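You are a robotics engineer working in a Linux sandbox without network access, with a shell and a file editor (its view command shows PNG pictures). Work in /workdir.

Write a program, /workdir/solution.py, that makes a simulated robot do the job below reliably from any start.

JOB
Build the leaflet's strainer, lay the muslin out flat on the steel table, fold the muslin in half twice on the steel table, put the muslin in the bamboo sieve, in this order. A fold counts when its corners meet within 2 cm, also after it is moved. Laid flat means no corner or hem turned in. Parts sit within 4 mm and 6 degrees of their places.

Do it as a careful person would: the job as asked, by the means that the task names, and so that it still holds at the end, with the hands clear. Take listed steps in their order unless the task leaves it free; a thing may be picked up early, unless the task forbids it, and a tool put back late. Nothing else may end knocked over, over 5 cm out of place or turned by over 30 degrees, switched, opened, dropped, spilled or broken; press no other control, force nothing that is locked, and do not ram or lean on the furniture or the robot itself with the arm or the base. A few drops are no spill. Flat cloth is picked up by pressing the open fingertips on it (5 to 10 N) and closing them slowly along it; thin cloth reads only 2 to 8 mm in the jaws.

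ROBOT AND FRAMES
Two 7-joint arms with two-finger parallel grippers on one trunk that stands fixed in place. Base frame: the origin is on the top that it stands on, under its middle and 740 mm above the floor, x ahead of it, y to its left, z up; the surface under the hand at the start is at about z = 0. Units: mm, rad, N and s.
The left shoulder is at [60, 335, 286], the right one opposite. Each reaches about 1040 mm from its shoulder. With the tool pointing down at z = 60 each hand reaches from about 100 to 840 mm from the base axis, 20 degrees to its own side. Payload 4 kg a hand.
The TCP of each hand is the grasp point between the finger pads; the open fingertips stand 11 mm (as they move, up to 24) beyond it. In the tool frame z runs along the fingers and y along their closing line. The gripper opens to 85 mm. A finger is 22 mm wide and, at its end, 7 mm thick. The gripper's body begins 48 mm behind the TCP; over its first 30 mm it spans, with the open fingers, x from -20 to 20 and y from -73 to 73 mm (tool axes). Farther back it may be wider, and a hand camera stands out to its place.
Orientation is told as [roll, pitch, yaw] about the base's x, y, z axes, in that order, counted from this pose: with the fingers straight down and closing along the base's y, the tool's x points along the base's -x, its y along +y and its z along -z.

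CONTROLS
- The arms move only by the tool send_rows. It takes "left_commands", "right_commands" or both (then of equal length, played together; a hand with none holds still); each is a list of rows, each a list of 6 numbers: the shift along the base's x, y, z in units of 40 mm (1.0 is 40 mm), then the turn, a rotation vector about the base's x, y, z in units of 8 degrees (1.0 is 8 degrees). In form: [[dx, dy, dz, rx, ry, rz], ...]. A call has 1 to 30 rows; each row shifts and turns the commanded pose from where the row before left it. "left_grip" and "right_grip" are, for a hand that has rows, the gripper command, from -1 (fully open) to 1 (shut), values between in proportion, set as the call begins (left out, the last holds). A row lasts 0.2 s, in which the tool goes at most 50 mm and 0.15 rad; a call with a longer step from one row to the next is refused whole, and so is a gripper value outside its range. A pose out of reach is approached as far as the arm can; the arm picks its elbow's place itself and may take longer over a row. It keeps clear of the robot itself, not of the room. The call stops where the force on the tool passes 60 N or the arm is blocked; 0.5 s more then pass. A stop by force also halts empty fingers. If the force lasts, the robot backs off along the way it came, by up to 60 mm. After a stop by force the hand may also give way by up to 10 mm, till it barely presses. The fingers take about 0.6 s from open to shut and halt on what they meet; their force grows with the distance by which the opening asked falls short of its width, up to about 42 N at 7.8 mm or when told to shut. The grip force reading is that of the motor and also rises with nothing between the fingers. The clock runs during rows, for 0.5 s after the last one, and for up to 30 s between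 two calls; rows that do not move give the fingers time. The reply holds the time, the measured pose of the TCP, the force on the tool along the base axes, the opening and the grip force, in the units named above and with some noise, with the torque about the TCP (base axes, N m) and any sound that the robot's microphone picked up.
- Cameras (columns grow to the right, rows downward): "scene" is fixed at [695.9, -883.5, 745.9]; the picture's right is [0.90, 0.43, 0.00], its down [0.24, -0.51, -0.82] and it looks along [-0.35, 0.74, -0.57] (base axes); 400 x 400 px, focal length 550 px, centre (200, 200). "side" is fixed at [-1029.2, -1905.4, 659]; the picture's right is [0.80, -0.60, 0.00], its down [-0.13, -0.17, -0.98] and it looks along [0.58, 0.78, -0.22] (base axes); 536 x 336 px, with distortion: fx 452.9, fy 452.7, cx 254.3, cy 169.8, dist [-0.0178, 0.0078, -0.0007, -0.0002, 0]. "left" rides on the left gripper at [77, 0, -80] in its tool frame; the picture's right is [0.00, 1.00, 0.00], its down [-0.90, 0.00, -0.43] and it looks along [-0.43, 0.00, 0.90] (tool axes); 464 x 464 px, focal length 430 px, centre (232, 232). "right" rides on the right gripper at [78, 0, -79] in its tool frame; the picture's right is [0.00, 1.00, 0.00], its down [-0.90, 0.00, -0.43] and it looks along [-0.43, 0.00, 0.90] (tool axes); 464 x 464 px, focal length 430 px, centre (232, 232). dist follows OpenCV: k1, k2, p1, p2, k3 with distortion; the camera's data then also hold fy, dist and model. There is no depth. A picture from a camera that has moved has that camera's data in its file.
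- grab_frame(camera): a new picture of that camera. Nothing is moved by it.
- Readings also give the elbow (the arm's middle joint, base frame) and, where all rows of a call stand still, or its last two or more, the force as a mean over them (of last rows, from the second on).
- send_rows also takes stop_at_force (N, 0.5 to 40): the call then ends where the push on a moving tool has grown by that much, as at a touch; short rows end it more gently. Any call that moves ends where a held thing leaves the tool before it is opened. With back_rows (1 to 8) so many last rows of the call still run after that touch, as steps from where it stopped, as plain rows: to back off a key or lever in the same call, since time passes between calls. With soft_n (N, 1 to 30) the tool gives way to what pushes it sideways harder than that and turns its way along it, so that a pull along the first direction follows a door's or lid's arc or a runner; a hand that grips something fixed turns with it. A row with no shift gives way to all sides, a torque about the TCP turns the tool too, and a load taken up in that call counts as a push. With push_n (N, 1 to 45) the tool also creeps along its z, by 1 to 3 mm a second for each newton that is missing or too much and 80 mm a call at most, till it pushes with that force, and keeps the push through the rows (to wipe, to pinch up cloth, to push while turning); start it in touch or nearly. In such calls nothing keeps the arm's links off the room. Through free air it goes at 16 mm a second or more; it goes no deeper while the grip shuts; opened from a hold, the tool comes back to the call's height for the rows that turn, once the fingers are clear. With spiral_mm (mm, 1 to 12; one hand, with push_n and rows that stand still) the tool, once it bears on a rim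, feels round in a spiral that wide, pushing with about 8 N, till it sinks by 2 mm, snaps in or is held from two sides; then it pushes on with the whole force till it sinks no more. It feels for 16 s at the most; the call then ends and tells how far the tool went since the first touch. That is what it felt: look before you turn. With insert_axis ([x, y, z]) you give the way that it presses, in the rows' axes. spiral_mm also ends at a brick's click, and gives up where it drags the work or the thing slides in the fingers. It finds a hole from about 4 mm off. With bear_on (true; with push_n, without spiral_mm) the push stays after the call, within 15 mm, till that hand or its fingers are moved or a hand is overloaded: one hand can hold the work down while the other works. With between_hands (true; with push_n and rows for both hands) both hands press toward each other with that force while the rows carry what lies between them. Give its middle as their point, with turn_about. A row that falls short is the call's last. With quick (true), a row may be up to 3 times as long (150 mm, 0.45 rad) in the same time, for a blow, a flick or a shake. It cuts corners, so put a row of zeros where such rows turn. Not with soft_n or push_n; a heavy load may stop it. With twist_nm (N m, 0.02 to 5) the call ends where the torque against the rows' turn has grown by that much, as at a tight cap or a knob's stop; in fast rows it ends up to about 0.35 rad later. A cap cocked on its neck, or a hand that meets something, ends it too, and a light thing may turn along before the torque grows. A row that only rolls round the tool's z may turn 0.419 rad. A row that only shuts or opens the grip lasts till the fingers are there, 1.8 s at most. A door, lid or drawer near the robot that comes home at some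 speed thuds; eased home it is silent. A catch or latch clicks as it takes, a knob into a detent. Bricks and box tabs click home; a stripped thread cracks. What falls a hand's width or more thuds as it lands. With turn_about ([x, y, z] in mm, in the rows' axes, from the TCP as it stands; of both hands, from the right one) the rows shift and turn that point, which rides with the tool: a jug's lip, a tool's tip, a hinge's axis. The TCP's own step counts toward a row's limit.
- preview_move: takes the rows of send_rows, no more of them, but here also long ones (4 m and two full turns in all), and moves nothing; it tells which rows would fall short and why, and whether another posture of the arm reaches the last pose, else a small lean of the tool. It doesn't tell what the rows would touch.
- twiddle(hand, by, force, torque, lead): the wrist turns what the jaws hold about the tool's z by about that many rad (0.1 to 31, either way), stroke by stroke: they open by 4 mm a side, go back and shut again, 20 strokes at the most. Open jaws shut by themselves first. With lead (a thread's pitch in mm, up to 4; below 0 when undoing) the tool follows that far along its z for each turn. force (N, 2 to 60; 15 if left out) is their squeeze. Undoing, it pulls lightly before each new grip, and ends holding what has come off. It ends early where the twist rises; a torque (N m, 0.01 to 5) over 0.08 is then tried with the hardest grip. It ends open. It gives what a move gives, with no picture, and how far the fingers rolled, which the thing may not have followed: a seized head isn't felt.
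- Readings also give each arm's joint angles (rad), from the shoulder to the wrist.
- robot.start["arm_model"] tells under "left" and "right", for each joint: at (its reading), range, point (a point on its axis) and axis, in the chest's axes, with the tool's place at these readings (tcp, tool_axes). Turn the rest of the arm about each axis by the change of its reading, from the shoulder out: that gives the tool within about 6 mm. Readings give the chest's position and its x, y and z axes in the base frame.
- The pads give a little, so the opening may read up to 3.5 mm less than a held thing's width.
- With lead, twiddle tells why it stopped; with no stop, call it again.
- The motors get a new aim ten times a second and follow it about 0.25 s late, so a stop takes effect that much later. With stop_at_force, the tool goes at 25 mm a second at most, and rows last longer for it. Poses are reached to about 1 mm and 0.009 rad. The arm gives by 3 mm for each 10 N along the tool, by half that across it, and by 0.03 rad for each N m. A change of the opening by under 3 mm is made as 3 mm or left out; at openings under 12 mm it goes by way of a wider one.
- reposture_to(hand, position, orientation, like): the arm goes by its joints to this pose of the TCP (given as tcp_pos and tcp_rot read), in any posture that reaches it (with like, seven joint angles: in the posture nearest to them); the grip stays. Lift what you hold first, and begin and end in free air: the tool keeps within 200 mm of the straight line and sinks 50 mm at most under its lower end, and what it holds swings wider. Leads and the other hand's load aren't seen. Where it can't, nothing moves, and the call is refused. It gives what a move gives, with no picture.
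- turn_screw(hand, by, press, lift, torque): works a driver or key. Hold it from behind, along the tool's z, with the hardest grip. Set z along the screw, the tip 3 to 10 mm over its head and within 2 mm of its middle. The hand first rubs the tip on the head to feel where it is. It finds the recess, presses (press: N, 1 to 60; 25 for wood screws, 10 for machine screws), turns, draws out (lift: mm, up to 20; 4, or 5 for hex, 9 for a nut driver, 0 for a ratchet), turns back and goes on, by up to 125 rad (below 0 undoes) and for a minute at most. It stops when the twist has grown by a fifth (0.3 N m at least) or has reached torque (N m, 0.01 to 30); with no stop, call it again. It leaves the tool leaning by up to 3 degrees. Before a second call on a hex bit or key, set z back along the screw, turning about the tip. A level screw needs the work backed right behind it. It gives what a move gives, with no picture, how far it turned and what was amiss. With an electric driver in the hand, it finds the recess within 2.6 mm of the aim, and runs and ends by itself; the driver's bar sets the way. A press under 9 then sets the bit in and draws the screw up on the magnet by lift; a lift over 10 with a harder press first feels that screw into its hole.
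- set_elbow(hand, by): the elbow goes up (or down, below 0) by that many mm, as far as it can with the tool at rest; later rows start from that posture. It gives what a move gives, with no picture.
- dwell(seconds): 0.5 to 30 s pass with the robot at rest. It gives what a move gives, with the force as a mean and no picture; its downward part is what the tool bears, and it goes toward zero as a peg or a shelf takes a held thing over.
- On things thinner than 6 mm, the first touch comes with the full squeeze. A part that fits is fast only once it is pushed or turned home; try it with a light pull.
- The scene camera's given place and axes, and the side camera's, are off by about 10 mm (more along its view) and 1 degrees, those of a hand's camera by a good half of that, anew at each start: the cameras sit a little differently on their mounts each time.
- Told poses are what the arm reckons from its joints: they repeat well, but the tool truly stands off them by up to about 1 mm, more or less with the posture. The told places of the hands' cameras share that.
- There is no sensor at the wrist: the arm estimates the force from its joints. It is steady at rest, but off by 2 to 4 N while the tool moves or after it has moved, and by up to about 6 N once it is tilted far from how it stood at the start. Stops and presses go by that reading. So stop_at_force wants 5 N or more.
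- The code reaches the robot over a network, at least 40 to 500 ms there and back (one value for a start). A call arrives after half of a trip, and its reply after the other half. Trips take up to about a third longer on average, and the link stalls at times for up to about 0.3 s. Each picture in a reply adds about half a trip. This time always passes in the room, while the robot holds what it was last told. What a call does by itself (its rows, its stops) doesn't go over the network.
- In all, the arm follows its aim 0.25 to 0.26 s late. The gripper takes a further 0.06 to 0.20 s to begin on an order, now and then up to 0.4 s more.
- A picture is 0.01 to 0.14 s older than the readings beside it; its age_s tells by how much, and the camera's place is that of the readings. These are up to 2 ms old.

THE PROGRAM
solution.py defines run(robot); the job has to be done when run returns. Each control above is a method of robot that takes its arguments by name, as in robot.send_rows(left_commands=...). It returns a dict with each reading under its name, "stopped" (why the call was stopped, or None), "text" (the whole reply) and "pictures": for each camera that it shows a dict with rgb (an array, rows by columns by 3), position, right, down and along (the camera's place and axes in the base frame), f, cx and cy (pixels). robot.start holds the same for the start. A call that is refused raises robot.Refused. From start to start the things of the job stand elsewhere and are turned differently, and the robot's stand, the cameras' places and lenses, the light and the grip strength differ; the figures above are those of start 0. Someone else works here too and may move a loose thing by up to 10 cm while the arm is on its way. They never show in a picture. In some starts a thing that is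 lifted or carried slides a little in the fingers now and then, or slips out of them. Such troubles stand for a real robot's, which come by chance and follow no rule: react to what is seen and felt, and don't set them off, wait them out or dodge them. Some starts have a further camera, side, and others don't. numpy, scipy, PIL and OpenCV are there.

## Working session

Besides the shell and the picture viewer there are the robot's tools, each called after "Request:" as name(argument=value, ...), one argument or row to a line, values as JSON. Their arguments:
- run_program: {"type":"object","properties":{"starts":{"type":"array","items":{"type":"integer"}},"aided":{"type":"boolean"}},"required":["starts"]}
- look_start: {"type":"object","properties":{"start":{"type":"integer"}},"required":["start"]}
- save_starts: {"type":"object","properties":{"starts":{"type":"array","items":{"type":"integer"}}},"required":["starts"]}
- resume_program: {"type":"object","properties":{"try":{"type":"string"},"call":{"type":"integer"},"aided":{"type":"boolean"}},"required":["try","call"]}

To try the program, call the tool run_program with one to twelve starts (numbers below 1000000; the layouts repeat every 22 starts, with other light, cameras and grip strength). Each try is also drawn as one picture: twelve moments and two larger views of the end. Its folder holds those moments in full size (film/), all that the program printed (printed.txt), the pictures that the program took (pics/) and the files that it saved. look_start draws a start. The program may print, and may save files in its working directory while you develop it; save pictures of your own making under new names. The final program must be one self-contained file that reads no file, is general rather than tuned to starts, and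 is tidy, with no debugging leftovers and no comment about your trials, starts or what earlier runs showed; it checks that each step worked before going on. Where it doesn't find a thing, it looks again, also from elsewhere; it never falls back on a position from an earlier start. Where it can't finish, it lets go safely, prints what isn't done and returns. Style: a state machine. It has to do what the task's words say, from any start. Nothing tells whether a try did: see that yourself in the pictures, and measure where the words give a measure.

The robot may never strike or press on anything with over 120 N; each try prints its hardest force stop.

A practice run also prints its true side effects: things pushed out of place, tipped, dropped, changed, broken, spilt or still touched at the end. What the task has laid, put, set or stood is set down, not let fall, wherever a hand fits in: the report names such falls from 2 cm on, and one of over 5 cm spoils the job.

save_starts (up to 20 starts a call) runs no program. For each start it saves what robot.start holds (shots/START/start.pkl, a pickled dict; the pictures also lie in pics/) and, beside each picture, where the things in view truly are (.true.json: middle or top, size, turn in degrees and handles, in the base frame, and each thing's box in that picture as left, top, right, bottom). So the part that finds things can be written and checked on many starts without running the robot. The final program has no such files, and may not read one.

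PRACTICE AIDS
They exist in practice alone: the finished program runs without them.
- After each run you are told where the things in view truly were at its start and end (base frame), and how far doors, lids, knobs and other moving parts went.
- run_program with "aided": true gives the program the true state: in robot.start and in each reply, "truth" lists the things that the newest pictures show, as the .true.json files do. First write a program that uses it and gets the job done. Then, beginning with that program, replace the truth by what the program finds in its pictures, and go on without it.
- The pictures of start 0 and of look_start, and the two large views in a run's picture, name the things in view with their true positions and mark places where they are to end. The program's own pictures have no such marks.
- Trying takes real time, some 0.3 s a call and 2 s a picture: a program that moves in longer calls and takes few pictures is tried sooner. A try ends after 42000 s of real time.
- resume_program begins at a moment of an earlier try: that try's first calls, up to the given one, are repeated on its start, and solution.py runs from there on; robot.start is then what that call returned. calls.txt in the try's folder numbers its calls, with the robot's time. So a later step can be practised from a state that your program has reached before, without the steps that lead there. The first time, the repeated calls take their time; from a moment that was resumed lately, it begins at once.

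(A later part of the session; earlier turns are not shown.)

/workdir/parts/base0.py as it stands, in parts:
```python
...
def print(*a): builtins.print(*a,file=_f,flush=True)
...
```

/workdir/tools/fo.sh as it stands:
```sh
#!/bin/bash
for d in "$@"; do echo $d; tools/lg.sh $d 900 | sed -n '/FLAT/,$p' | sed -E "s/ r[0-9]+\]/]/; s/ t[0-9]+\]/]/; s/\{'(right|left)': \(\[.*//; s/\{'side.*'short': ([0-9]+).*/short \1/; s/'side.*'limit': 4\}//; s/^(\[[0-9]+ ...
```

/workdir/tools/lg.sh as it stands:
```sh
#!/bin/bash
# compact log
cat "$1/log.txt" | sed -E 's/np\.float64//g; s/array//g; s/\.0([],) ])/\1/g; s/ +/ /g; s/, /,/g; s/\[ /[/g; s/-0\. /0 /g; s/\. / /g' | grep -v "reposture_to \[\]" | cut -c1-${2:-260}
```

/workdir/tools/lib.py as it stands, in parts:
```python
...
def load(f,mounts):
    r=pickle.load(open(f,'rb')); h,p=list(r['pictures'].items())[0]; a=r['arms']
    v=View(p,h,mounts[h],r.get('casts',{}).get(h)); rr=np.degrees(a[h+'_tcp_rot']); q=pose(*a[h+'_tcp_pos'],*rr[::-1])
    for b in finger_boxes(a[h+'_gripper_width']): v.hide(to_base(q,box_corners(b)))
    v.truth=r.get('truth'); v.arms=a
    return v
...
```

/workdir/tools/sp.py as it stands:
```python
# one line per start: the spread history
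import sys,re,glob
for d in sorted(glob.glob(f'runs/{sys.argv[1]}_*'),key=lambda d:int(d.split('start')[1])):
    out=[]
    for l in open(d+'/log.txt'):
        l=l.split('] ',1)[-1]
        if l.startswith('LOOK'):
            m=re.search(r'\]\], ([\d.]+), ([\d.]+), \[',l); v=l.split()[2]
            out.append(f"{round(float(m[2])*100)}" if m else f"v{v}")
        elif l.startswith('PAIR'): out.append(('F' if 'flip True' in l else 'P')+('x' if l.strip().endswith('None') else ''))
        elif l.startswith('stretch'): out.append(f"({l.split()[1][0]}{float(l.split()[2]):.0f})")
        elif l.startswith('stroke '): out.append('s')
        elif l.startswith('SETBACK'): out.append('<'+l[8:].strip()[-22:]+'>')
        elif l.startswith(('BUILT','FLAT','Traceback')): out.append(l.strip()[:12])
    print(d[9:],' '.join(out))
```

```bash
cd /workdir; cat src/20_vision.py
```

```text
# ---------------------------------------------------------------- pictures

@dataclass(frozen=True)
class Grid:
    """A map of the table top: rows run along x, columns along y."""
    low: tuple
    high: tuple
    cell: float

    @cached_property
    def points(self):
        spans = [np.arange(a, b, self.cell) for a, b in zip(self.low, self.high)]
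        return np.stack(np.meshgrid(*spans, indexing="ij"), axis=-1)

    def pixel(self, points):
        return ((np.asarray(points)[..., :2] - self.low) / self.cell)[..., ::-1]

    def place(self, pixels):
        return np.asarray(pixels)[..., ::-1] * self.cell + self.low


ROOM = Grid((-100, -620), (800, 700), 3.0)


def sample(image, pixels):
    """The image's values at an array (n, m, 2) of pixels, and 0 outside it."""
    pixels = np.clip(pixels, -1e4, 1e4).astype(np.float32)
    return cv2.remap(image.astype(np.float32), pixels[..., 0], pixels[..., 1], cv2.INTER_LINEAR)


class View:
    """A hand camera's picture, with that camera's mounting error and, once known, its colour cast."""

    def __init__(self, picture, hand, mount, cast=None):
        self.hand, self.mount, self.known_cast = hand, mount, cast
        self.rgb = np.asarray(picture["rgb"], np.float32)
        self.told_place = np.array(picture["position"], float)
        self.told_axes = np.array([picture["right"], picture["down"], picture["along"]], float).T
        self.focal, self.centre = picture["f"], np.array([picture["cx"], picture["cy"]]) - 0.5
        self.clear = np.zeros(self.rgb.shape[:2], np.uint8)
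        self.clear[2:-2, 2:-2] = 1

    def camera(self, mount=None):
        mount = self.mount if mount is None else mount
        return self.told_place + self.told_axes @ mount[:3], self.told_axes @ axes_of(mount)

    def project(self, points, mount=None):
        place, axes = self.camera(mount)
        local = (np.asarray(points) - place) @ axes
        return self.centre + self.focal * local[..., :2] / np.maximum(local[..., 2:], 1.0)

    def rays(self, pixels):
        return unit(at_height((np.asarray(pixels) - self.centre) / self.focal, 1.0) @ self.camera()[1].T)

    def hide(self, points):
        """Leaves out what a solid with these corners covers."""
        place, axes = self.camera()
        ahead = points[(points - place) @ axes[:, 2] > 15]
        if len(ahead) > 2:
            cv2.fillConvexPoly(self.clear, cv2.convexHull(self.project(ahead).astype(np.int32)), 0)

    def from_above(self, image, grid, z):
        """The image laid on the plane at height z, and where on it the camera has a clear view."""
        pixels = self.project(at_height(grid.points, z))
        seen = sample(self.clear, pixels) > 0.99
        return sample(image, pixels) * seen, seen

    @cached_property
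    def cast(self):
        """The steel's colour in this picture."""
        logs = np.log(cv2.GaussianBlur(self.rgb, (0, 0), 1.0) + 1)
        red, yellow = logs[..., 0] - logs[..., 1], logs[..., 1] - logs[..., 2]
        grey = (self.clear > 0) & (logs[..., 1] > 4) & (self.rgb.max(axis=2) < 245)
        counts, reds, yellows = np.histogram2d(red[grey], yellow[grey], 50, [(-0.2, 0.14), (-0.26, 0.14)])
        i, j = np.unravel_index(cv2.GaussianBlur(counts, (0, 0), 2).argmax(), counts.shape)
        return np.exp([reds[i:i + 2].mean(), 0, -yellows[j:j + 2].mean()])

    @cached_property
    def balanced(self):
        """The picture, coloured so that the steel is grey."""
        return self.rgb / np.float32(self.cast if self.known_cast is None else self.known_cast)

    @cached_property
    def tint(self):
        """How much redder and how much yellower each pixel is than the steel."""
        r, g, b = cv2.split(np.log(cv2.GaussianBlur(self.balanced, (0, 0), 0.8) + 8))
        return r - g, g - b

    @cached_property
    def warmth(self):
        """Red against blue, little changed by shade."""
        r, _, b = cv2.split(cv2.GaussianBlur(self.balanced, (0, 0), 0.6))
        return (r - b) / (r + b + 250)


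def finger_boxes(opening):
    """The room that the two fingers take, in the hand's frame."""
    return [((-15, 15), ((opening / 2 - 3) * side, (opening / 2 + thickness) * side), (opening / 7 + low, 45))
            for side in (-1, 1) for thickness, low in ((20, -27), (45, 0))]


# ---------------------------------------------------------------- rigid parts

@dataclass(frozen=True)
class Shape:
    name: str
    boxes: tuple               # each as its spans along x, y and z
    period: float              # the turn after which it looks the same
    warm: int = 1              # 1 where it is redder than the steel, -1 where it is bluer
    coloured: Callable = None  # tells from a pixel's tint whether it may be of this part
    bevel: float = 0.0

    @cached_property
    def size(self):
        return np.ptp(np.vstack([box_corners(box) for box in self.boxes]), axis=0)


def batten(bar_y, bar_z, half_width, height):
    """A bar with a block at each end."""
    blocks = [(x, (-half_width, half_width), (0.5, height)) for x in ((121, 133.5), (-133.5, -121))]
    return Shape("batten", (((-121, 121), bar_y, bar_z), *blocks), 180, 1,
                 lambda red, yellow: (red > 0.2) & (yellow < red + 0.06), 1.6)


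PAN = Shape("pan", (((-120, 120), (-95, 95), (0, 75)),), 180, -1,
            lambda red, yellow: red + yellow < -0.35)
SIEVE = Shape("sieve", (((-108, 108), (-108, 108), (0, 42)),), 90, 1,
              lambda red, yellow: (red > 0.08) & (red < 0.4) & (yellow > 0.27) & (yellow > red))
BATTEN = batten((-7.5, 7.5), (0.5, 17), 11.5, 25)
BATTEN_ON_ITS_SIDE = batten((-12.5, 4.5), (4, 19), 12.5, 23)  # with its underside towards -y
BATTEN_OVERTURNED = batten((-7.5, 7.5), (8, 25), 11.5, 25)
LEAFLET = Shape("leaflet", (((0, 8), (-210, 210), (0, 297)), ((0, 165), (-160, 160), (90, 200))), 360)
LEAFLET_LEAN = 26

ON_A_TOP = pose(300, 300, 0.01, 60, 0.01, 0.01)     # how far a fit may change each part of a pose
ANYHOW = pose(30, 30, 10, 15, 5, 0.01)
MOUNT_PLAY = pose(6, 6, 8, 0.7, 0.7, 0.7)


@dataclass(eq=False)
class Thing:
    shape: Shape
    pose: np.ndarray
    play: np.ndarray = field(default_factory=ON_A_TOP.copy)
    seen: float = 0.0   # how much of its outline was in view: 1 is once round
    match: float = 0.0  # the share of that which lay on an edge in the picture

    @property
    def found(self):
        return self.seen > 0.45 and self.match > 0.6

    def solids(self, margin=0.0):
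        return [to_base(self.pose, box_corners(np.array(box) + [-margin, margin])) for box in self.shape.boxes]


def outline_points(thing, view):
    """Points of the thing's silhouette in its own frame, and their outward normals in the picture."""
    cuts = np.multiply.outer(1 - np.eye(3), [1, -1]) * thing.shape.bevel
    corners = [np.unique(np.vstack([box_corners(box + cut) for cut in cuts]), axis=0) for box in thing.shape.boxes]
    pixels = [view.project(to_base(thing.pose, c)).astype(np.float32) for c in corners]
    hulls = [cv2.convexHull(p, returnPoints=False)[:, 0] for p in pixels]
    points, normals = [], []
    for k, hull in enumerate(hulls):
        others = [pixels[j][hulls[j]] for j in range(len(hulls)) if j != k]
        for a, b in zip(hull, np.roll(hull, -1)):
            edge = corners[k][b] - corners[k][a]
            count = int(min(length(edge) / 3, length(pixels[k][b] - pixels[k][a]) / 2.5))
            along = corners[k][a] + np.outer((np.arange(count) + 1) / (count + 1), edge)
            normal = -across(unit(pixels[k][b] - pixels[k][a]))
            for point, pixel in zip(along, view.project(to_base(thing.pose, along))):
                if all(cv2.pointPolygonTest(other, tuple(pixel), True) < -2 for other in others):
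                    points.append(point)
                    normals.append(normal)
    return np.reshape(points, (-1, 3)), np.reshape(normals, (-1, 2))


def find_edges(thing, view, reach):
    """Pairs the silhouette's points with the colour edges found within `reach` pixels of them."""
    points, normals = outline_points(thing, view)
    if not len(points):
        return points, normals, normals, 0.0, 0.0
    steps = np.arange(-reach - 1, reach + 1.01, 0.25)
    places = to_base(thing.pose, points)
    pixels = view.project(places)
    strides = normals * np.maximum(1, 330 / length(places - view.told_place))[:, None]
    lines = pixels[:, None] + steps[:, None] * strides[:, None]
    visible = sample(view.clear, lines).min(axis=1) > 0.99
    profile = sample(view.warmth, lines) * thing.shape.warm
    drop = profile[:, :-8] - profile[:, 8:]
    peak = (drop * (1 - 0.4 * np.abs(steps[4:-4]) / reach)).argmax(axis=1)
    height = drop[np.arange(len(drop)), peak]
    near = np.abs(np.arange(drop.shape[1]) - peak[:, None]) <= 8
    weights = np.maximum(drop - 0.5 * height[:, None], 0) * near + 1e-12
    offsets = weights @ steps[4:-4] / weights.sum(axis=1)
    good = visible & (height > 0.014)
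    found = pixels + offsets[:, None] * strides
    return points[good], normals[good], found[good], visible.mean(), (good & (np.abs(offsets) < 1.6)).mean()


def fit(things, views, reaches=(14, 7, 4, 3), calibrate=False):
    """Moves the things, and with `calibrate` the cameras' mounts too, till the outlines fit the pictures."""
    mounts = {view.hand: view.mount for view in views} if calibrate else {}
    unknowns = [thing.pose for thing in things] + list(mounts.values())
    first = np.array([thing.pose for thing in things] + [pose() for _ in mounts])
    play = np.array([thing.play for thing in things] + [MOUNT_PLAY for _ in mounts])

    def misfit(change, edges, reach):
        values = first + change.reshape(-1, 6) * play
        mount_of = dict(zip(mounts, values[len(things):]))
        errors = np.concatenate([
            ((view.project(to_base(values[k], points), mount_of.get(view.hand)) - found) * normals).sum(axis=1)
            for k, view, (points, normals, found, _, _) in edges])
        return np.concatenate([errors / (1 + (4 * errors / reach) ** 2) ** 0.35, 2 * change])

    for reach in reaches:
        edges = [(k, view, find_edges(thing, view, reach)) for k, thing in enumerate(things) for view in views]
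        change = least_squares(misfit, ((unknowns - first) / play).ravel(), args=(edges, reach),
                               x_scale="jac", max_nfev=12).x
        for unknown, value in zip(unknowns, first + change.reshape(-1, 6) * play):
            unknown[:] = value
    for thing in things:
        seen, hit = np.sum([find_edges(thing, view, 3)[3:] for view in views], axis=0)
        thing.seen, thing.match = seen, hit / (seen + 1e-9)


def candidates(shape, views, z=0.0, count=3):
    """The likeliest places, by colour and size, of a part that stands at height z."""
    votes, seen = np.zeros((2,) + ROOM.points.shape[:2], np.float32)
    for view in views:
        colour, clear = view.from_above(shape.coloured(*view.tint), ROOM, z + shape.boxes[0][2][1])
        votes += (2 * colour - 1) * clear
        seen += clear
    votes /= np.maximum(seen, 1)
    half = np.array([shape.size[0], np.ptp(shape.boxes[0][1])]) / 2
    offsets = Grid((-180, -180), (181, 181), ROOM.cell).points
    yaws, scores = np.arange(0, shape.period, 3.0), []
    for yaw in yaws:
        beyond = (np.abs(offsets @ axes_of(pose(yaw=yaw))[:2, :2]) - half).max(axis=-1)
        inside, rim = (beyond < 0) & (beyond > -30), (beyond > 5) & (beyond < 20)
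        scores.append(cv2.filter2D(votes, -1, (inside / inside.sum() - rim / rim.sum()) / 2,
                                   borderType=cv2.BORDER_CONSTANT))
    best, turn, things = np.max(scores, axis=0), np.argmax(scores, axis=0), []
    while len(things) < count and best.max() > 0.35:
        cell = np.unravel_index(best.argmax(), best.shape)
        things.append(Thing(shape, pose(*ROOM.points[cell], z, yaws[turn[cell]])))
        local = to_local(things[-1].pose, at_height(ROOM.points, z))[..., :2]
        best[(np.abs(local) < half * [1.5, 1] + 14).all(axis=-1)] = 0
    return things


def find(shape, views, z=0.0, play=ON_A_TOP):
    """All parts of this shape that the views show standing at height z."""
    things = []
    for thing in candidates(shape, views, z):
        thing.play = play
        fit([thing], views)
        if thing.found and all(length((thing.pose - other.pose)[:2]) > 15 for other in things):
            things.append(thing)
    return things


# ---------------------------------------------------------------- the room

def pale(red, yellow):
    return (np.abs(red) < 0.12) & (np.abs(yellow) < 0.22)


# Rows across the leaflet's lower drawings: how far up its face, from where to where, and the colour.
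LEAFLET_PRINT = (
    (10, -200, 200, pale), (22, -148, -52, SIEVE.coloured), (25, 110, 200, pale), (44, 85, 148, PAN.coloured),
    (70, -205, -162, pale), (70, -148, -52, SIEVE.coloured), (70, -40, 30, pale), (70, 70, 135, SIEVE.coloured),
    (90, 42, 162, SIEVE.coloured), (90, 170, 205, pale), (114, -148, -52, SIEVE.coloured),
    (114, 65, 130, SIEVE.coloured), (134, 10, 200, pale))


def mapped(views, coloured, z=0.0):
    """For each place at height z, the share of the views of it that show this colour."""
    maps = [view.from_above(coloured(*view.tint), ROOM, z) for view in views]
    return sum(colour for colour, _ in maps) / np.maximum(sum(np.float32(seen) for _, seen in maps), 1)


def find_leaflet(views):
    """The leaflet, by its drawings."""
    maps = [mapped(views, coloured, up * np.cos(np.radians(LEAFLET_LEAN))) for up, _, _, coloured in LEAFLET_PRINT]
    offsets = Grid((-240, -240), (241, 241), ROOM.cell)
    best, leaflet = 0.7 * len(maps), None
    for yaw in np.arange(-30, 30.1, 1.5):
        face, score = pose(yaw=yaw, pitch=LEAFLET_LEAN), 0.0
        for colour, (up, start, end, _) in zip(maps, LEAFLET_PRINT):
            a, b = np.round(offsets.pixel(to_base(face, [[0, start, up], [0, end, up]]))).astype(int)
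            row = cv2.line(np.zeros(offsets.points.shape[:2], np.float32), a, b, 1.0)
            score = score + cv2.filter2D(colour, -1, row / row.sum(), borderType=cv2.BORDER_CONSTANT)
        score = cv2.GaussianBlur(score, (0, 0), 1)
        if score.max() > best:
            face[:2] = ROOM.points[np.unravel_index(score.argmax(), score.shape)]
            best, leaflet = score.max(), Thing(LEAFLET, face)
    return leaflet


def find_table(views):
    """The steel top's far edge (x), and its right and its left edge (y)."""
    steel = mapped(views, lambda red, yellow: (np.abs(red) < 0.07) & (np.abs(yellow) < 0.24)) > 0.4
    steel = cv2.morphologyEx(steel.astype(np.uint8), cv2.MORPH_OPEN, np.ones((6, 6), np.uint8))
    xs, ys = ROOM.points[steel.sum(axis=1) > 25, 0, 0], ROOM.points[0, steel.sum(axis=0) > 25, 1]
    return (xs.max(), ys.min(), ys.max()) if len(xs) and len(ys) else None
```

```bash
cd /workdir; cat src/50_strainer.py
```

```text
# ---------------------------------------------------------------- the strainer

# Where the leaflet puts the parts, in the pan's frame.
SEATS = {BATTEN: (pose(0, -55, 66), pose(0, 55, 66)), SIEVE: (pose(0, 0, 83),)}
GRIPPED_WIDTH = {"batten": (12, 19), "sieve": (4.5, 11)}
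BATTEN_LIES = ((BATTEN, 0), (BATTEN_OVERTURNED, 0), (BATTEN_ON_ITS_SIDE, 0), (BATTEN_ON_ITS_SIDE, 180))
PART_OPENING = 32
TOPPLING_LEAN = 46
# Views of the table (x, y, yaw, tilt), for the left and the right camera together.
LOOKOUTS = (((510, 290, 150, 0), (400, -280, 240, 10)), ((240, 270, 150, 25), (330, -20, 270, 10)))
MORE_LOOKOUTS = (((560, 200, 210, 0), (200, -250, 210, 30)), ((220, 60, 180, 25), (530, -400, 180, 0)))


def lookout(x, y, yaw, tilt):
    return eye_pose((x, y, 0), 540, yaw, tilt)


def holds_of(shape):
    """The ways to grip a part, as the hand's pose in its frame."""
    for flip, pitch in itertools.product((0, 180), (0, 10, -10, 20, -20, 28, -28)):
        tips = 24 * np.cos(np.radians(pitch)) + 11 * abs(np.sin(np.radians(pitch)))
        if shape is BATTEN:
            yield from (pose(x, 0, tips + 3, flip, pitch) for x in (0, 20, -20, 40, -40))
        else:
            yield from (pose(*103.5 * direction(wall), tips + 11, wall + 90 + flip, pitch) for wall in range(0, 360, 90))


def balls_of(thing, holder):
    """Balls along a part's lower edges, in the frame of the hand that holds it."""
    x, y, _ = thing.shape.size / 2 - 8
    points = [(a, b, 12) for a in np.linspace(-x, x, 7) for b in np.linspace(-y, y, int(y / 30) + 2)]
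    return np.column_stack([to_local(holder, to_base(thing.pose, points)), np.full(len(points), 12)])


class Strainer:
    """Finds the pan, the battens and the sieve, and puts them together."""

    def __init__(self, arms, room):
        self.arms, self.room = arms, room
        self.pan = self.leaflet = None
        self.parts = {BATTEN: [], SIEVE: []}

    def sweep(self, lookouts):
        return [view for pair in lookouts
                for view in self.arms.look_from({hand: lookout(*where) for hand, where in zip(HANDS, pair)})]

    def survey(self):
        """Learns how the cameras sit, from the pan and the sieve, and where the leaflet and the table's edges are."""
        arms = self.arms
        for hand, where in zip(HANDS, LOOKOUTS[0]):
            arms.mounts[hand][:] = 0
            arms.reposture(hand, lookout(*where))
        views = self.sweep(LOOKOUTS)
        marks = candidates(SIEVE, views, count=1) + candidates(PAN, views, count=1)
        if len(marks) < 2:
            raise Setback("the pan or the sieve is not in view")
        for turn, distance in ((-80, 340), (0, 440), (80, 340)):
            views += arms.look_from({
                hand: arms.viewpoint(hand, at_height(mark.pose, mark.shape.size[2]), distance,
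                                     180 + SIDE[hand] * turn + np.arange(-30, 31, 15), (0, 12, 25, 35))
                for hand, mark in zip(HANDS, marks)})
        fit(marks, views, (26, 20, 14, 7, 4, 3), calibrate=True)
        if min(mark.match for mark in marks) < 0.7:
            raise Setback("the pictures of the pan and the sieve do not agree")
        self.pan = marks[1]
        arms.casts = {hand: np.median([view.cast for view in views if view.hand == hand], axis=0) for hand in HANDS}
        self.leaflet = find_leaflet(views) or find_leaflet(views + self.sweep(MORE_LOOKOUTS))
        if self.leaflet is None:
            raise Setback("the leaflet is not in view")
        for view in views:
            view.hide(self.leaflet.solids(8)[0])
        table = find_table(views)
        if table is None:
            raise Setback("the steel table is not in view")
        self.room.wall, self.room.right_edge, self.room.left_edge = table
        self.room.things = [self.leaflet, self.pan]

    def inspect_pan(self):
        """Measures the pan and whatever lies on it."""
        self.arms.park("left")
        top = at_height(self.pan.pose, 75)
        views = [self.arms.look_at("right", top - [0, 45, 0], 370, [270], [tilt]) for tilt in (0, 52)]
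        for shape in (SIEVE, BATTEN):
            found = find(shape, views, SEATS[shape][0][2], ANYHOW)
            self.parts[shape] = [part for part in found if part.pose[2] > 40 and length(part.pose[:2] - top[:2]) < 110]
            for part, view in itertools.product(self.parts[shape], views):
                for solid in part.solids():
                    view.hide(solid)
            if self.parts[SIEVE]:
                break
        pan = Thing(PAN, self.pan.pose.copy())
        fit([pan], views, (7, 4, 3))
        note('panfit', pan.pose, pan.seen, pan.match)
        if pan.match < 0.55 or length(pan.pose - self.pan.pose) > 12:
            self.pan = (candidates(PAN, self.sweep(LOOKOUTS), count=1) or [self.pan])[0]
            raise Setback("the pan is not where it was")
        self.pan = pan
        self.update_room()

    def find_loose_parts(self):
        """Looks over the table for the parts that are not on the pan."""
        views, loose = [], {}
        for lookouts in (LOOKOUTS, MORE_LOOKOUTS):
            for view in self.sweep(lookouts):
                for solid in (self.leaflet.solids(8)[0], self.pan.solids(18)[0]):
                    view.hide(solid)
                views.append(view)
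            loose = {shape: find(shape, views)[:len(seats) - len(self.parts[shape])] for shape, seats in SEATS.items()}
            if all(len(self.parts[shape] + loose[shape]) == len(seats) for shape, seats in SEATS.items()):
                break
        for shape in SEATS:
            self.parts[shape] += loose[shape]
        self.update_room()

    def update_room(self):
        self.room.things = [self.leaflet, self.pan] + self.parts[BATTEN] + self.parts[SIEVE]

    def sits(self, part, seat):
        off = part.pose - placed(self.pan.pose, seat)
        return length(off[:2]) < 3 and abs(off[2]) < 3.5 and abs(wrap(off[3], part.shape.period)) < 3

    def free_seats(self, shape):
        return [seat for seat in SEATS[shape] if not any(self.sits(part, seat) for part in self.parts[shape])]

    def plan(self, part, seat, hands=HANDS):
        """The easiest way to bring the part to its seat: the cost, the hand, its hold and the seat, turned to suit."""
        def cost(hand, p, ignore):
            tight = max(0, 8 - self.room.clearance(hand_balls(p, PART_OPENING), ignore))
            return max(strain(hand, p), strain(hand, p + pose(z=max(40, 140 - p[2])))) ** 3 + tight / 8

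        plans = []
        for hand, hold in itertools.product(hands, holds_of(part.shape)):
            pick = unwound(hand, placed(part.pose, hold))
            awkward = cost(hand, pick, [part]) + abs(hold[4]) / 200 + abs(hold[0]) / 150 * (part.shape is BATTEN)
            for turned in (seat - pose(yaw=hold[3]), seat - pose(yaw=hold[3] + 180)):
                put = unwound(hand, placed(placed(self.pan.pose, turned), hold))
                plans.append((awkward + cost(hand, put, [part, self.pan] + self.parts[BATTEN]) + abs(put[3] - pick[3]) / 900,
                              hand, hold, turned))
        return min(plans, key=lambda plan: plan[0])

    def add(self, shape):
        """Puts one more part of this shape in its place."""
        self.find_loose_parts()
        seats = self.free_seats(shape)
        parts = [part for part in self.parts[shape] if not any(self.sits(part, seat) for seat in SEATS[shape])]
        if not parts:
            raise Setback(f"no loose {shape.name} is in view")
        pairings = [[(part, self.plan(part, seat)) for part, seat in zip(parts, order)] for order in itertools.permutations(seats)]
        pairing = min(pairings, key=lambda pairs: sum(plan[0] for _, plan in pairs))
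        part, (_, hand, hold, seat) = min(pairing, key=lambda pair: pair[0].pose[0] - 10 * pair[0].pose[2])
        self.arms.park(OTHER[hand])
        self.examine(hand, part)
        if part.shape is not shape:
            return self.tip_over(part)
        grasp = self.pick(hand, part, hold)
        try:
            self.seat(hand, part, grasp, seat)
        except Slipped:
            raise
        except Setback:
            self.put_back(hand, part, grasp)
            raise

    def examine(self, hand, part):
        """Measures a part from close by and, for a batten, tells from aside which way up it lies."""
        lies = BATTEN_LIES if part.shape is BATTEN else [(part.shape, 0)]
        guesses, matches = [Thing(shape, part.pose + pose(yaw=turn), part.play) for shape, turn in lies], 0
        for tilts in [(45, 35)] * (part.shape is BATTEN) + [(0, 12, 25)]:
            view = self.arms.look_at(hand, part.pose[:3], 330, part.pose[YAW] + np.array([60, 90, 120, 240, 270, 300]), tilts)
            for guess in guesses:
                fit([guess], [view])
            matches += np.array([guess.match for guess in guesses])
        note('examine', matches * 100, true('batten'))
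        best = guesses[matches.argmax()]
        part.shape, part.pose = best.shape, best.pose
        if best.match < 0.5:
            raise Setback(f"the {part.shape.name} is not where it was")

    def plan_tipping(self, batten):
        """The easiest way to stand a batten on its edge in a free place: the hand, its hold and its leaning pose."""
        room, (_, bar, (_, top)) = self.room, batten.shape.boxes[0]
        edge, footprint = pose(0, -batten.shape.size[1] / 2), between(np.array([-150, -12, 12]), [135, -12, 12], 19)
        places = Grid((room.wall - 380, room.left_edge - 310), (room.wall - 50, room.left_edge - 50), 40).points
        plans = []
        for place, yaw in itertools.product(places.reshape(-1, 2), range(0, 360, 30)):
            points = to_base(pose(*place, 0, yaw), footprint)
            if min(room.distances(points, [batten]).min(), room.left_edge - points[:, 1].max()) > 40:
                for hand, flip in itertools.product(HANDS, (0, 180)):
                    hold = pose(0, np.mean(bar), top + 15, flip)
                    grasp = unwound(hand, placed(batten.pose, hold))
                    leaning = unwound(hand, placed(pose(*place, 0, yaw, 0, TOPPLING_LEAN), seen_from(edge, hold)))
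                    cost = awkwardness(room, {hand: leaning}, [batten]) + strain(hand, grasp) ** 4
                    plans.append((cost + length(leaning - grasp) / 900, hand, hold, leaning))
        if not plans:
            raise Setback("there is no room for setting a batten upright")
        note('tip over', min(plans, key=lambda plan: plan[0]))
        return min(plans, key=lambda plan: plan[0])[1:]

    def tip_over(self, batten):
        """Gives a batten a quarter turn towards upright: leans it past its balance and lets it topple."""
        arms, (hand, hold, leaning) = self.arms, self.plan_tipping(batten)
        arms.park(OTHER[hand])
        grasp = self.pick(hand, batten, hold)
        self.carry(hand, batten, grasp, leaning + pose(z=110))
        arms.move({hand: leaning + pose(z=12)}, step=25)
        arms.move({hand: leaning}, step=3, stop_at_force=8)
        arms.grip([hand], arms.opening(hand) + 7, rest=1)
        arms.move({hand: [placed(arms.pose(hand), pose(z=back)) for back in (5, 10, 15, 20)]})
        arms.shift([hand], (0, 0, 100), step=25)

    def pick(self, hand, part, hold):
        arms = self.arms
        grasp = unwound(hand, placed(part.pose, hold))
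        arms.travel({hand: grasp + pose(z=75)}, PART_OPENING)
        close_up = Thing(part.shape, part.pose.copy(), pose(4, 4, 0.01, 2, 0.01, 0.01))
        fit([close_up], [arms.look(hand)], (6, 4, 3))
        note('close up', close_up.seen, close_up.match)
        if close_up.match < 0.4 or length(close_up.pose - part.pose) > 5:
            raise Setback(f"the {part.shape.name} is not where it was")
        arms.move({hand: grasp + pose(z=40)}, rest=0)
        if arms.move({hand: grasp}, step=5, stop_at_force=12):
            raise Setback(f"the fingers met something above the {part.shape.name}")
        arms.grip([hand], 0, rest=1)
        self.check_grip(hand, part)
        return grasp

    def check_grip(self, hand, part):
        low, high = GRIPPED_WIDTH[part.shape.name]
        if not low < self.arms.opening(hand) < high:
            raise Slipped(f"the {part.shape.name} is not between the fingers")

    def carry(self, hand, part, grasp, goal):
        arms = self.arms
        up = arms.pose(hand)
        up[2] = max(goal[2], up[2] + 30)
        arms.move({hand: up}, step=35)
        arms.move(arms.route({hand: goal}, load=balls_of(part, grasp), ignore=[part]), step=35, rest=2)
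        self.check_grip(hand, part)
        arms.check_arrival({hand: goal})

    def measure_held(self, hand, part, grasp):
        """Looks with the other camera where the held part and the pan under it are."""
        arms, watcher = self.arms, OTHER[hand]
        expected = placed(arms.pose(hand), seen_from(grasp, part.pose))
        view = arms.look_at(watcher, at_height(expected, 110), 420, [180 + 90 * SIDE[watcher]], [45])
        arms.park(watcher)
        along = direction(arms.pose(hand)[3])
        slides = [(other.pose - expected)[:2] @ along for other in candidates(part.shape, [view], expected[2])]
        play = pose(*(0.1 + 20 * np.abs(along)), 3, 0.05, 5, 5 if part.shape is SIEVE else 0.01)
        guesses = [Thing(part.shape, expected + pose(*slide * along), play)
                   for slide in [0] + slides if abs(slide) < 110]
        for guess in guesses:
            fit([guess], [view], (16, 10, 5, 3))
        held = max(guesses, key=lambda guess: guess.match)
        for solid in held.solids():
            view.hide(solid)
        pan = Thing(PAN, self.pan.pose.copy(), pose(3, 0.1, 0.01, 0.05, 0.01, 0.01))
        fit([pan], [view], (4, 3))
        note('held', [(g.pose, round(g.match, 2)) for g in guesses], 'expected', expected, 'pan', pan.pose[:2], pan.match, true('sieve'))
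        if pan.match < 0.35 or held.match < 0.45:
            raise Setback(f"the pan or the held {part.shape.name} is not where it was")
        return held, pan

    def seat(self, hand, part, grasp, seat):
        """Lowers the part into its seat, and feels for the notches if it stops short of them."""
        arms = self.arms
        hover = placed(placed(self.pan.pose, seat), seen_from(part.pose, grasp)) + pose(z=50)
        self.carry(hand, part, grasp, unwound(hand, hover))
        held, pan = self.measure_held(hand, part, grasp)
        goal = placed(placed(pan.pose, seat), seen_from(held.pose, arms.pose(hand)))
        goal[3] = arms.pose(hand)[3] + wrap(goal[3] - arms.pose(hand)[3])
        for above in (22, 14):
            arms.move({hand: goal + pose(z=above)}, step=15)
        arms.check_arrival({hand: goal + pose(z=above)})
        touched = arms.move({hand: goal - pose(z=2)}, step=3, stop_at_force=8)
        note('touched', hand, goal, touched, arms.pose(hand) - goal, arms.force(hand), true('sieve'))
        if part.shape is BATTEN and arms.pose(hand)[2] > goal[2] + 3:
            arms.shift([hand], (0, 0, 0), push_n=8, spiral_mm=4, insert_axis=[0, 0, -1])
            note('spiral', arms.pose(hand) - goal, true('sieve'))
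        self.let_go(hand)

    def put_back(self, hand, part, grasp):
        self.arms.park(OTHER[hand])
        self.carry(hand, part, grasp, grasp + pose(z=110))
        self.arms.move({hand: grasp + pose(z=20)})
        self.arms.move({hand: grasp}, step=4, stop_at_force=9)
        self.let_go(hand)

    def let_go(self, hand):
        self.arms.grip([hand], PART_OPENING, rest=1)
        self.arms.shift([hand], (0, 0, 70), step=25)
```

```bash
cd /workdir; python3 - <<'E'
import pickle,glob
for d in ['034_start22','034_start34']:
    fs=sorted(glob.glob(f'runs/{d}/p*.pkl'))
    for f in fs[-22::7]:
        r=pickle.load(open(f,'rb'))
        print(f,[t for t in r['truth'] if 'muslin' in t['name']])
E
python3 tools/sp.py 034; tools/fo.sh runs/034_start22 runs/034_start34; ls runs | tail -30 | tr '\n' ' '; df -h /workdir | tail -1
```

```text
runs/034_start22/p225.pkl [{'name': 'muslin', 'centre': [347.0, -22.0, 9.0], 'corners': [[189.0, -93.0, 1.0], [499.0, -104.0, 7.0], [506.0, 49.0, 1.0], [191.0, 49.0, 10.0]], 'top_z': 62.0, 'own_corners': [[499.0, -104.0, 7.0], [481.0, -69.0, 62.0], [196.0, -52.0, 46.0], [189.0, -93.0, 1.0]], 'lies_open': 0.49}]
runs/034_start22/p240.pkl [{'name': 'muslin', 'centre': [347.0, -24.0, 3.0], 'corners': [[189.0, -94.0, 1.0], [499.0, -105.0, 6.0], [506.0, 49.0, 1.0], [191.0, 51.0, 9.0]], 'top_z': 19.0, 'own_corners': [[499.0, -105.0, 6.0], [491.0, -100.0, 4.0], [194.0, -72.0, 18.0], [189.0, -94.0, 1.0]], 'lies_open': 0.49}]
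runs/034_start22/p259.pkl [{'name': 'muslin', 'centre': [422.0, -34.0, 4.0], 'corners': [[343.0, 44.0, 0.0], [345.0, -114.0, 6.0], [487.0, -113.0, 6.0], [499.0, 47.0, 10.0]], 'top_z': 25.0, 'own_corners': [[487.0, -113.0, 6.0], [485.0, -109.0, 5.0], [507.0, -82.0, 1.0], [493.0, -95.0, 25.0]], 'lies_open': 0.27}]
runs/034_start22/p276.pkl [{'name': 'muslin', 'centre': [323.0, -334.0, 97.0], 'corners': [[239.0, -392.0, 103.0], [397.0, -354.0, 91.0], [410.0, -278.0, 94.0], [296.0, -264.0, 131.0]], 'top_z': 138.0, 'own_corners': [[280.0, -329.0, 88.0], [290.0, -330.0, 88.0], [321.0, -320.0, 89.0], [338.0, -355.0, 88.0]], 'lies_open': 0.19}]
runs/034_start34/p181.pkl [{'name': 'muslin', 'centre': [316.0, 73.0, 9.0], 'corners': [[148.0, 135.0, 1.0], [350.0, -100.0, 6.0], [475.0, 1.0, 9.0], [264.0, 237.0, 1.0]], 'top_z': 68.0, 'own_corners': [[194.0, 170.0, 54.0], [382.0, -51.0, 68.0], [350.0, -100.0, 6.0], [148.0, 135.0, 1.0]], 'lies_open': 0.5}]
runs/034_start34/p197.pkl [{'name': 'muslin', 'centre': [310.0, 67.0, 2.0], 'corners': [[147.0, 135.0, 2.0], [346.0, -102.0, 6.0], [468.0, -8.0, 1.0], [264.0, 236.0, 1.0]], 'top_z': 17.0, 'own_corners': [[162.0, 144.0, 13.0], [350.0, -88.0, 5.0], [346.0, -102.0, 6.0], [147.0, 135.0, 2.0]], 'lies_open': 0.5}]
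runs/034_start34/p217.pkl [{'name': 'muslin', 'centre': [353.0, 11.0, 4.0], 'corners': [[244.0, 23.0, 11.0], [338.0, -94.0, 6.0], [461.0, 3.0, 1.0], [369.0, 118.0, 12.0]], 'top_z': 21.0, 'own_corners': [[359.0, -77.0, 3.0], [346.0, -86.0, 9.0], [338.0, -94.0, 6.0], [340.0, -83.0, 14.0]], 'lies_open': 0.26}]
runs/034_start34/p235.pkl [{'name': 'muslin', 'centre': [346.0, -325.0, 92.0], 'corners': [[278.0, -251.0, 102.0], [283.0, -412.0, 98.0], [425.0, -398.0, 89.0], [410.0, -246.0, 111.0]], 'top_z': 116.0, 'own_corners': [[268.0, -273.0, 88.0], [269.0, -273.0, 92.0], [276.0, -255.0, 93.0], [277.0, -259.0, 109.0]], 'lies_open': 0.25}]
start22 BUILT 24 P <ot between the fingers> 26 P (T259) 78 P <ot between the fingers> 81 P (T268) 88 P (T274) 94 s s s s s s 96 FLAT True 6 49 27
start24 BUILT 23 P (T256) 74 P (T240) 89 s s s s 88 F (T274) 84 F (F286) 74 F (F286) 80 s s s <muslin is out of reach> s s s s 82 F (T256) 87 s s s s s 96 FLAT True 9 Traceback (m
start25 BUILT 23 P (T268) 64 P (T267) 86 P (F283) 85 F (T251) 83 s <muslin is out of reach> s s s 96 FLAT True 5 49 25
start26 BUILT 26 P (T184) 64 F (T147) 74 F (F282) 86 s s s s s s s 94 F (T274) 69 F (F287) 67 F (T262) 81 s s s s s 86 F (T275) 83 s s s s s 95 F (F281) 81 s s s s s 95 FLAT False 1
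start27 BUILT 25 P (F288) 83 F <ot between the fingers> 85 F (T239) 82 s <muslin is out of reach> <muslin is out of reach> s s s 87 F (F282) 76 F (T270) 62 F (F282) 62 F (T277) 64 F (F285) 67 F (F288) 66 F (F282) 63 F (F279) 53 FLAT False 1
start28 BUILT 23 P (T159) 63 F (T210) 75 F <s now the measured one> 20 P (F288) 36 P (F286) 39 P (F287) 39 P (F287) 41 P (F286) 41 P (F287) 42 P (F287) 39 P (F288) 40 P (F287) 37 FLAT False 1
start29 <ot between the fingers> BUILT 30 P (T251) 80 P (F282) 93 s <muslin is out of reach> s s 94 F (T272) 87 F (F284) 89 s s s s s s s 93 F <ot between the fingers> 92 F (T235) 82 <muslin is out of reach> s s s s 83 F (T274) 87 <muslin is out of reach> s s s s 95 F (T268) 85 FLAT False 1
start30 BUILT 24 P (T228) 75 F (T252) 83 s s s s s 97 F (T259) 88 <muslin is out of reach> s s s s 88 F (F282) 76 F (F281) 76 F (F282) 85 s s s s s s s 94 F (F283) 85 s s s s s 95 F (F283) 86 FLAT False 1
start31 BUILT 21 P (T221) 79 P (T272) 94 s s s s 79 F (F285) 81 F (F287) 72 F (T268) 81 s s <muslin is out of reach> <muslin is out of reach> s s 93 F (T276) 84 <muslin is out of reach> s s s s 96 F (T277) 82 s s s s s 91 F (T246) 84 FLAT False 1
start32 BUILT 24 P (T220) 70 P (T219) 89 s s <muslin is out of reach> s 92 F (F281) 84 F (F284) 79 s s <muslin is out of reach> s s 83 F (F282) 85 s s s s s 95 FLAT True 8 50 27
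start33 BUILT 24 P (T164) 58 P (T272) 81 P (T271) 80 F (T266) 77 F (T257) 83 <muslin is out of reach> s s s s 93 F (T267) 76 F (T259) 82 <muslin is out of reach> s s s s s 87 F (T270) 80 s s s s s s 86 Fx F (T268) 80 FLAT False 1
start34 BUILT 27 P (T232) 76 F (F283) 86 s s s s 97 FLAT True 3 50 26
runs/034_start22
[215] FOLD 0.18 1 ((right,left),(90,270)) [508.5 197.7] short 28
[219] near hems {right: (-4.99),left: (-4.39)}
[222] pinched [1.6,1.6]
[226] far hems {right: (-16.29),left: (-18.39)} [([[499,-104,7],[481,-69,62],[196,-52,46],[189,-93,1]],62,0.49,[61,68,286,299,310,310])]
[233] up [([[499,-105,6],[491,-100,4],[194,-72,18],[189,-94,1]],19,0.49,[10,28,299,302,307,310])]
[237] LOOK 2 0.47 [308.5 150.9 315.4 151.2] [3.1 1.6 3 8.5] [347.6 -21.6] [
[237] FOLD 2.82 3 ((left,right),(270,90)) [184.7 61.2] short 16
[240] near hems {left: (-7.09),right: (-9.79)}
[243] pinched [2.6,2.6]
[247] far hems {left: (-0.09),right: (-0.99)} [([[481,-111,7],[473,-107,5],[451,-68,69],[441,-99,60]],78,0.25,[9,34,64,67,78,81])]
[254] up [([[487,-113,6],[485,-109,5],[507,-82,1],[493,-95,25]],25,0.27,[5,26,27,31,35,37])]
[257] LOOK 2 0.26 [161.6 181.8 162.6 139.2] [1.2 22.3 2.4 5.5] [422.1 -35.4] [
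[257] STOW {by: open, facing -1 [inf,(0.78),(0.66),(0.82),(0.38),(2.05),(3.75),inf] ((right,left),(270,90)) 
[260] near hems {right: (14.20),left: (-3.79)}
[263] pinched [0,4.8]
[265] hanging [([[266,-313,192],[271,-313,200],[270,-294,220],[298,-305,223]],326,0.1,[9,28,30,34,36,45])]
[268] down [([[280,-329,88],[290,-330,88],[321,-320,89],[338,-355,88]],137,0.18,[10,33,39,42,54,64])]
[272] up [([[280,-329,88],[290,-330,88],[321,-320,89],[338,-355,88]],138,0.19,[10,33,39,42,54,64])]
runs/034_start34
[172] FOLD 0.16 1 ((right,left),(90,270)) [581 102.4] short 28
[175] near hems {right: (-9.19),left: (-0.19)}
[178] pinched [6.3,2]
[182] far hems {right: None,left: None} [([[194,170,54],[382,-51,68],[350,-100,6],[148,135,1]],68,0.5,[78,85,290,306,310,315])]
[189] up [([[162,144,13],[350,-88,5],[346,-102,6],[147,135,2]],17,0.5,[15,21,299,302,307,309])]
[194] LOOK 2 0.48 [317.7 152.9 308.9 152.7] [5.6 5.1 1.3 2.7] [309.6 67.5] [
[194] FOLD 0.56 1 ((left,right),(270,270)) [268.3 240.5] short 24
[197] near hems {left: (-1.99),right: (-3.79)}
[200] pinched [5,2.3]
[204] far hems {left: (2.45),right: (-1.89)} [([[330,-36,64],[339,-77,5],[336,-92,6],[314,-45,58]],70,0.26,[15,19,67,72,73,81])]
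[211] up [([[359,-77,3],[346,-86,9],[338,-94,6],[340,-83,14]],21,0.26,[8,12,14,17,23,27])]
[214] LOOK 2 0.24 [158.8 148 158.3 154.3] [7.9 2.5 2.7 1.4] [351.9 10.9] [
[214] STOW {by: crease, facing 1 [inf,inf,(1.39),(2.58)] ((right,left),(90,270)) 
[218] near hems {right: (-1.39),left: (2.20)}
[221] pinched [4.3,4.3]
[224] hanging [([[252,-279,178],[249,-281,174],[247,-271,169],[226,-261,194]],331,0.07,[5,11,13,34,35,36])]
[227] down [([[269,-274,88],[269,-274,92],[276,-257,93],[277,-260,109]],120,0.21,[4,16,18,19,23,26])]
[231] up [([[268,-273,88],[269,-273,92],[276,-255,93],[277,-259,109]],116,0.25,[4,17,19,20,23,27])]
030_start14 031_start14 032_start22 032_start24 032_start25 032_start26 032_start27 032_start28 032_start29 032_start30 032_start31 032_start32 032_start33 032_start34 033_start22 033_start24 033_start27 033_start29 034_start22 034_start24 034_start25 034_start26 034_start27 034_start28 034_start29 034_start30 034_start31 034_start32 034_start33 034_start34 /dev/vda        252G  7.4G   74G  10% /
```

```bash
cd /workdir; grep -h "HALVE" -A7 runs/0*/log.txt | cut -c1-330 | head -30; cat tools/lg.sh; for p in 034_start22:215 034_start24:295 034_start25:202 034_start32:279 034_start34:172 032_start32:179 016_start14:167; do d=${p%:*}; c=${p#*:}; echo $p $(grep -E "^($c|$((c+1))) " runs/$d/calls.txt | cut -c1-60); done
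```

```text
[4 t418 r8] HALVE 0.39 (([241.3, -69. ,   0. ,  45. ,   0. ,   0. ]), (158.04), (321.52)) (('left', 'right'), (90, 90)) {'side': 16, 'opening': 50, 'open': 36, 'slack': 2, 'to': (330, 60), 'yaw': 0} {'left': ([306.8,  92.8,  25.8, 135. ,  12. ,   0. ]), 'right': ([404.8,  -5.1,  26.2, 135. , -18. ,   0. ])}
[7 t426 r19] pressed [((-1.96), (8.6)), ((-2.12), (8.0))]
[8 t432 r47] closed [((1.13), (9.4)), ((0.97), (11.1))]
[8 t432 r47] pinched [3.5, 3.2]
[10 t432 r49] held [([[312, -98, 3], [492, 109, 5], [502, 92, 11], [321, -97, 10]], 27.0, 0.44, [11, 21, 262, 268, 269, 274])]
[12 t437 r75] hanging [([[202, -3, 16], [222, 34, 4], [228, -7, 21], [195, -12, 25]], 174.0, 0.07, [15, 27, 34, 44, 45, 57])]
[17 t444 r108] up [([[252, -7, 8], [267, 47, 2], [272, -19, 1], [257, -13, 13]], 25.0, 0.27, [9, 20, 24, 56, 62, 66])]
[20 t449 r111] LOOK 2 25403 [173.8 162. ] [323.8  66.7] [([[252, -7, 8], [267, 47, 2], [272, -19, 1], [257, -13, 13]], 25.0, 0.27, [9, 20, 24, 56, 62, 66])]
#!/bin/bash
# compact log
cat "$1/log.txt" | sed -E 's/np\.float64//g; s/array//g; s/\.0([],) ])/\1/g; s/ +/ /g; s/, /,/g; s/\[ /[/g; s/-0\. /0 /g; s/\. / /g' | grep -v "reposture_to \[\]" | cut -c1-${2:-260}
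034_start22:215 215 541.9 s grab_frame 216 551.7 s send_rows
034_start24:295 295 709.6 s grab_frame 296 716.4 s send_rows
034_start25:202 202 463.2 s grab_frame 203 469.2 s send_rows
034_start32:279 279 649.5 s grab_frame 280 660.4 s send_rows
034_start34:172 172 389.8 s grab_frame 173 397.9 s send_rows
032_start32:179 179 387.2 s grab_frame 180 394.6 s send_rows
016_start14:167 167 371.4 s grab_frame 168 380.4 s send_rows
```

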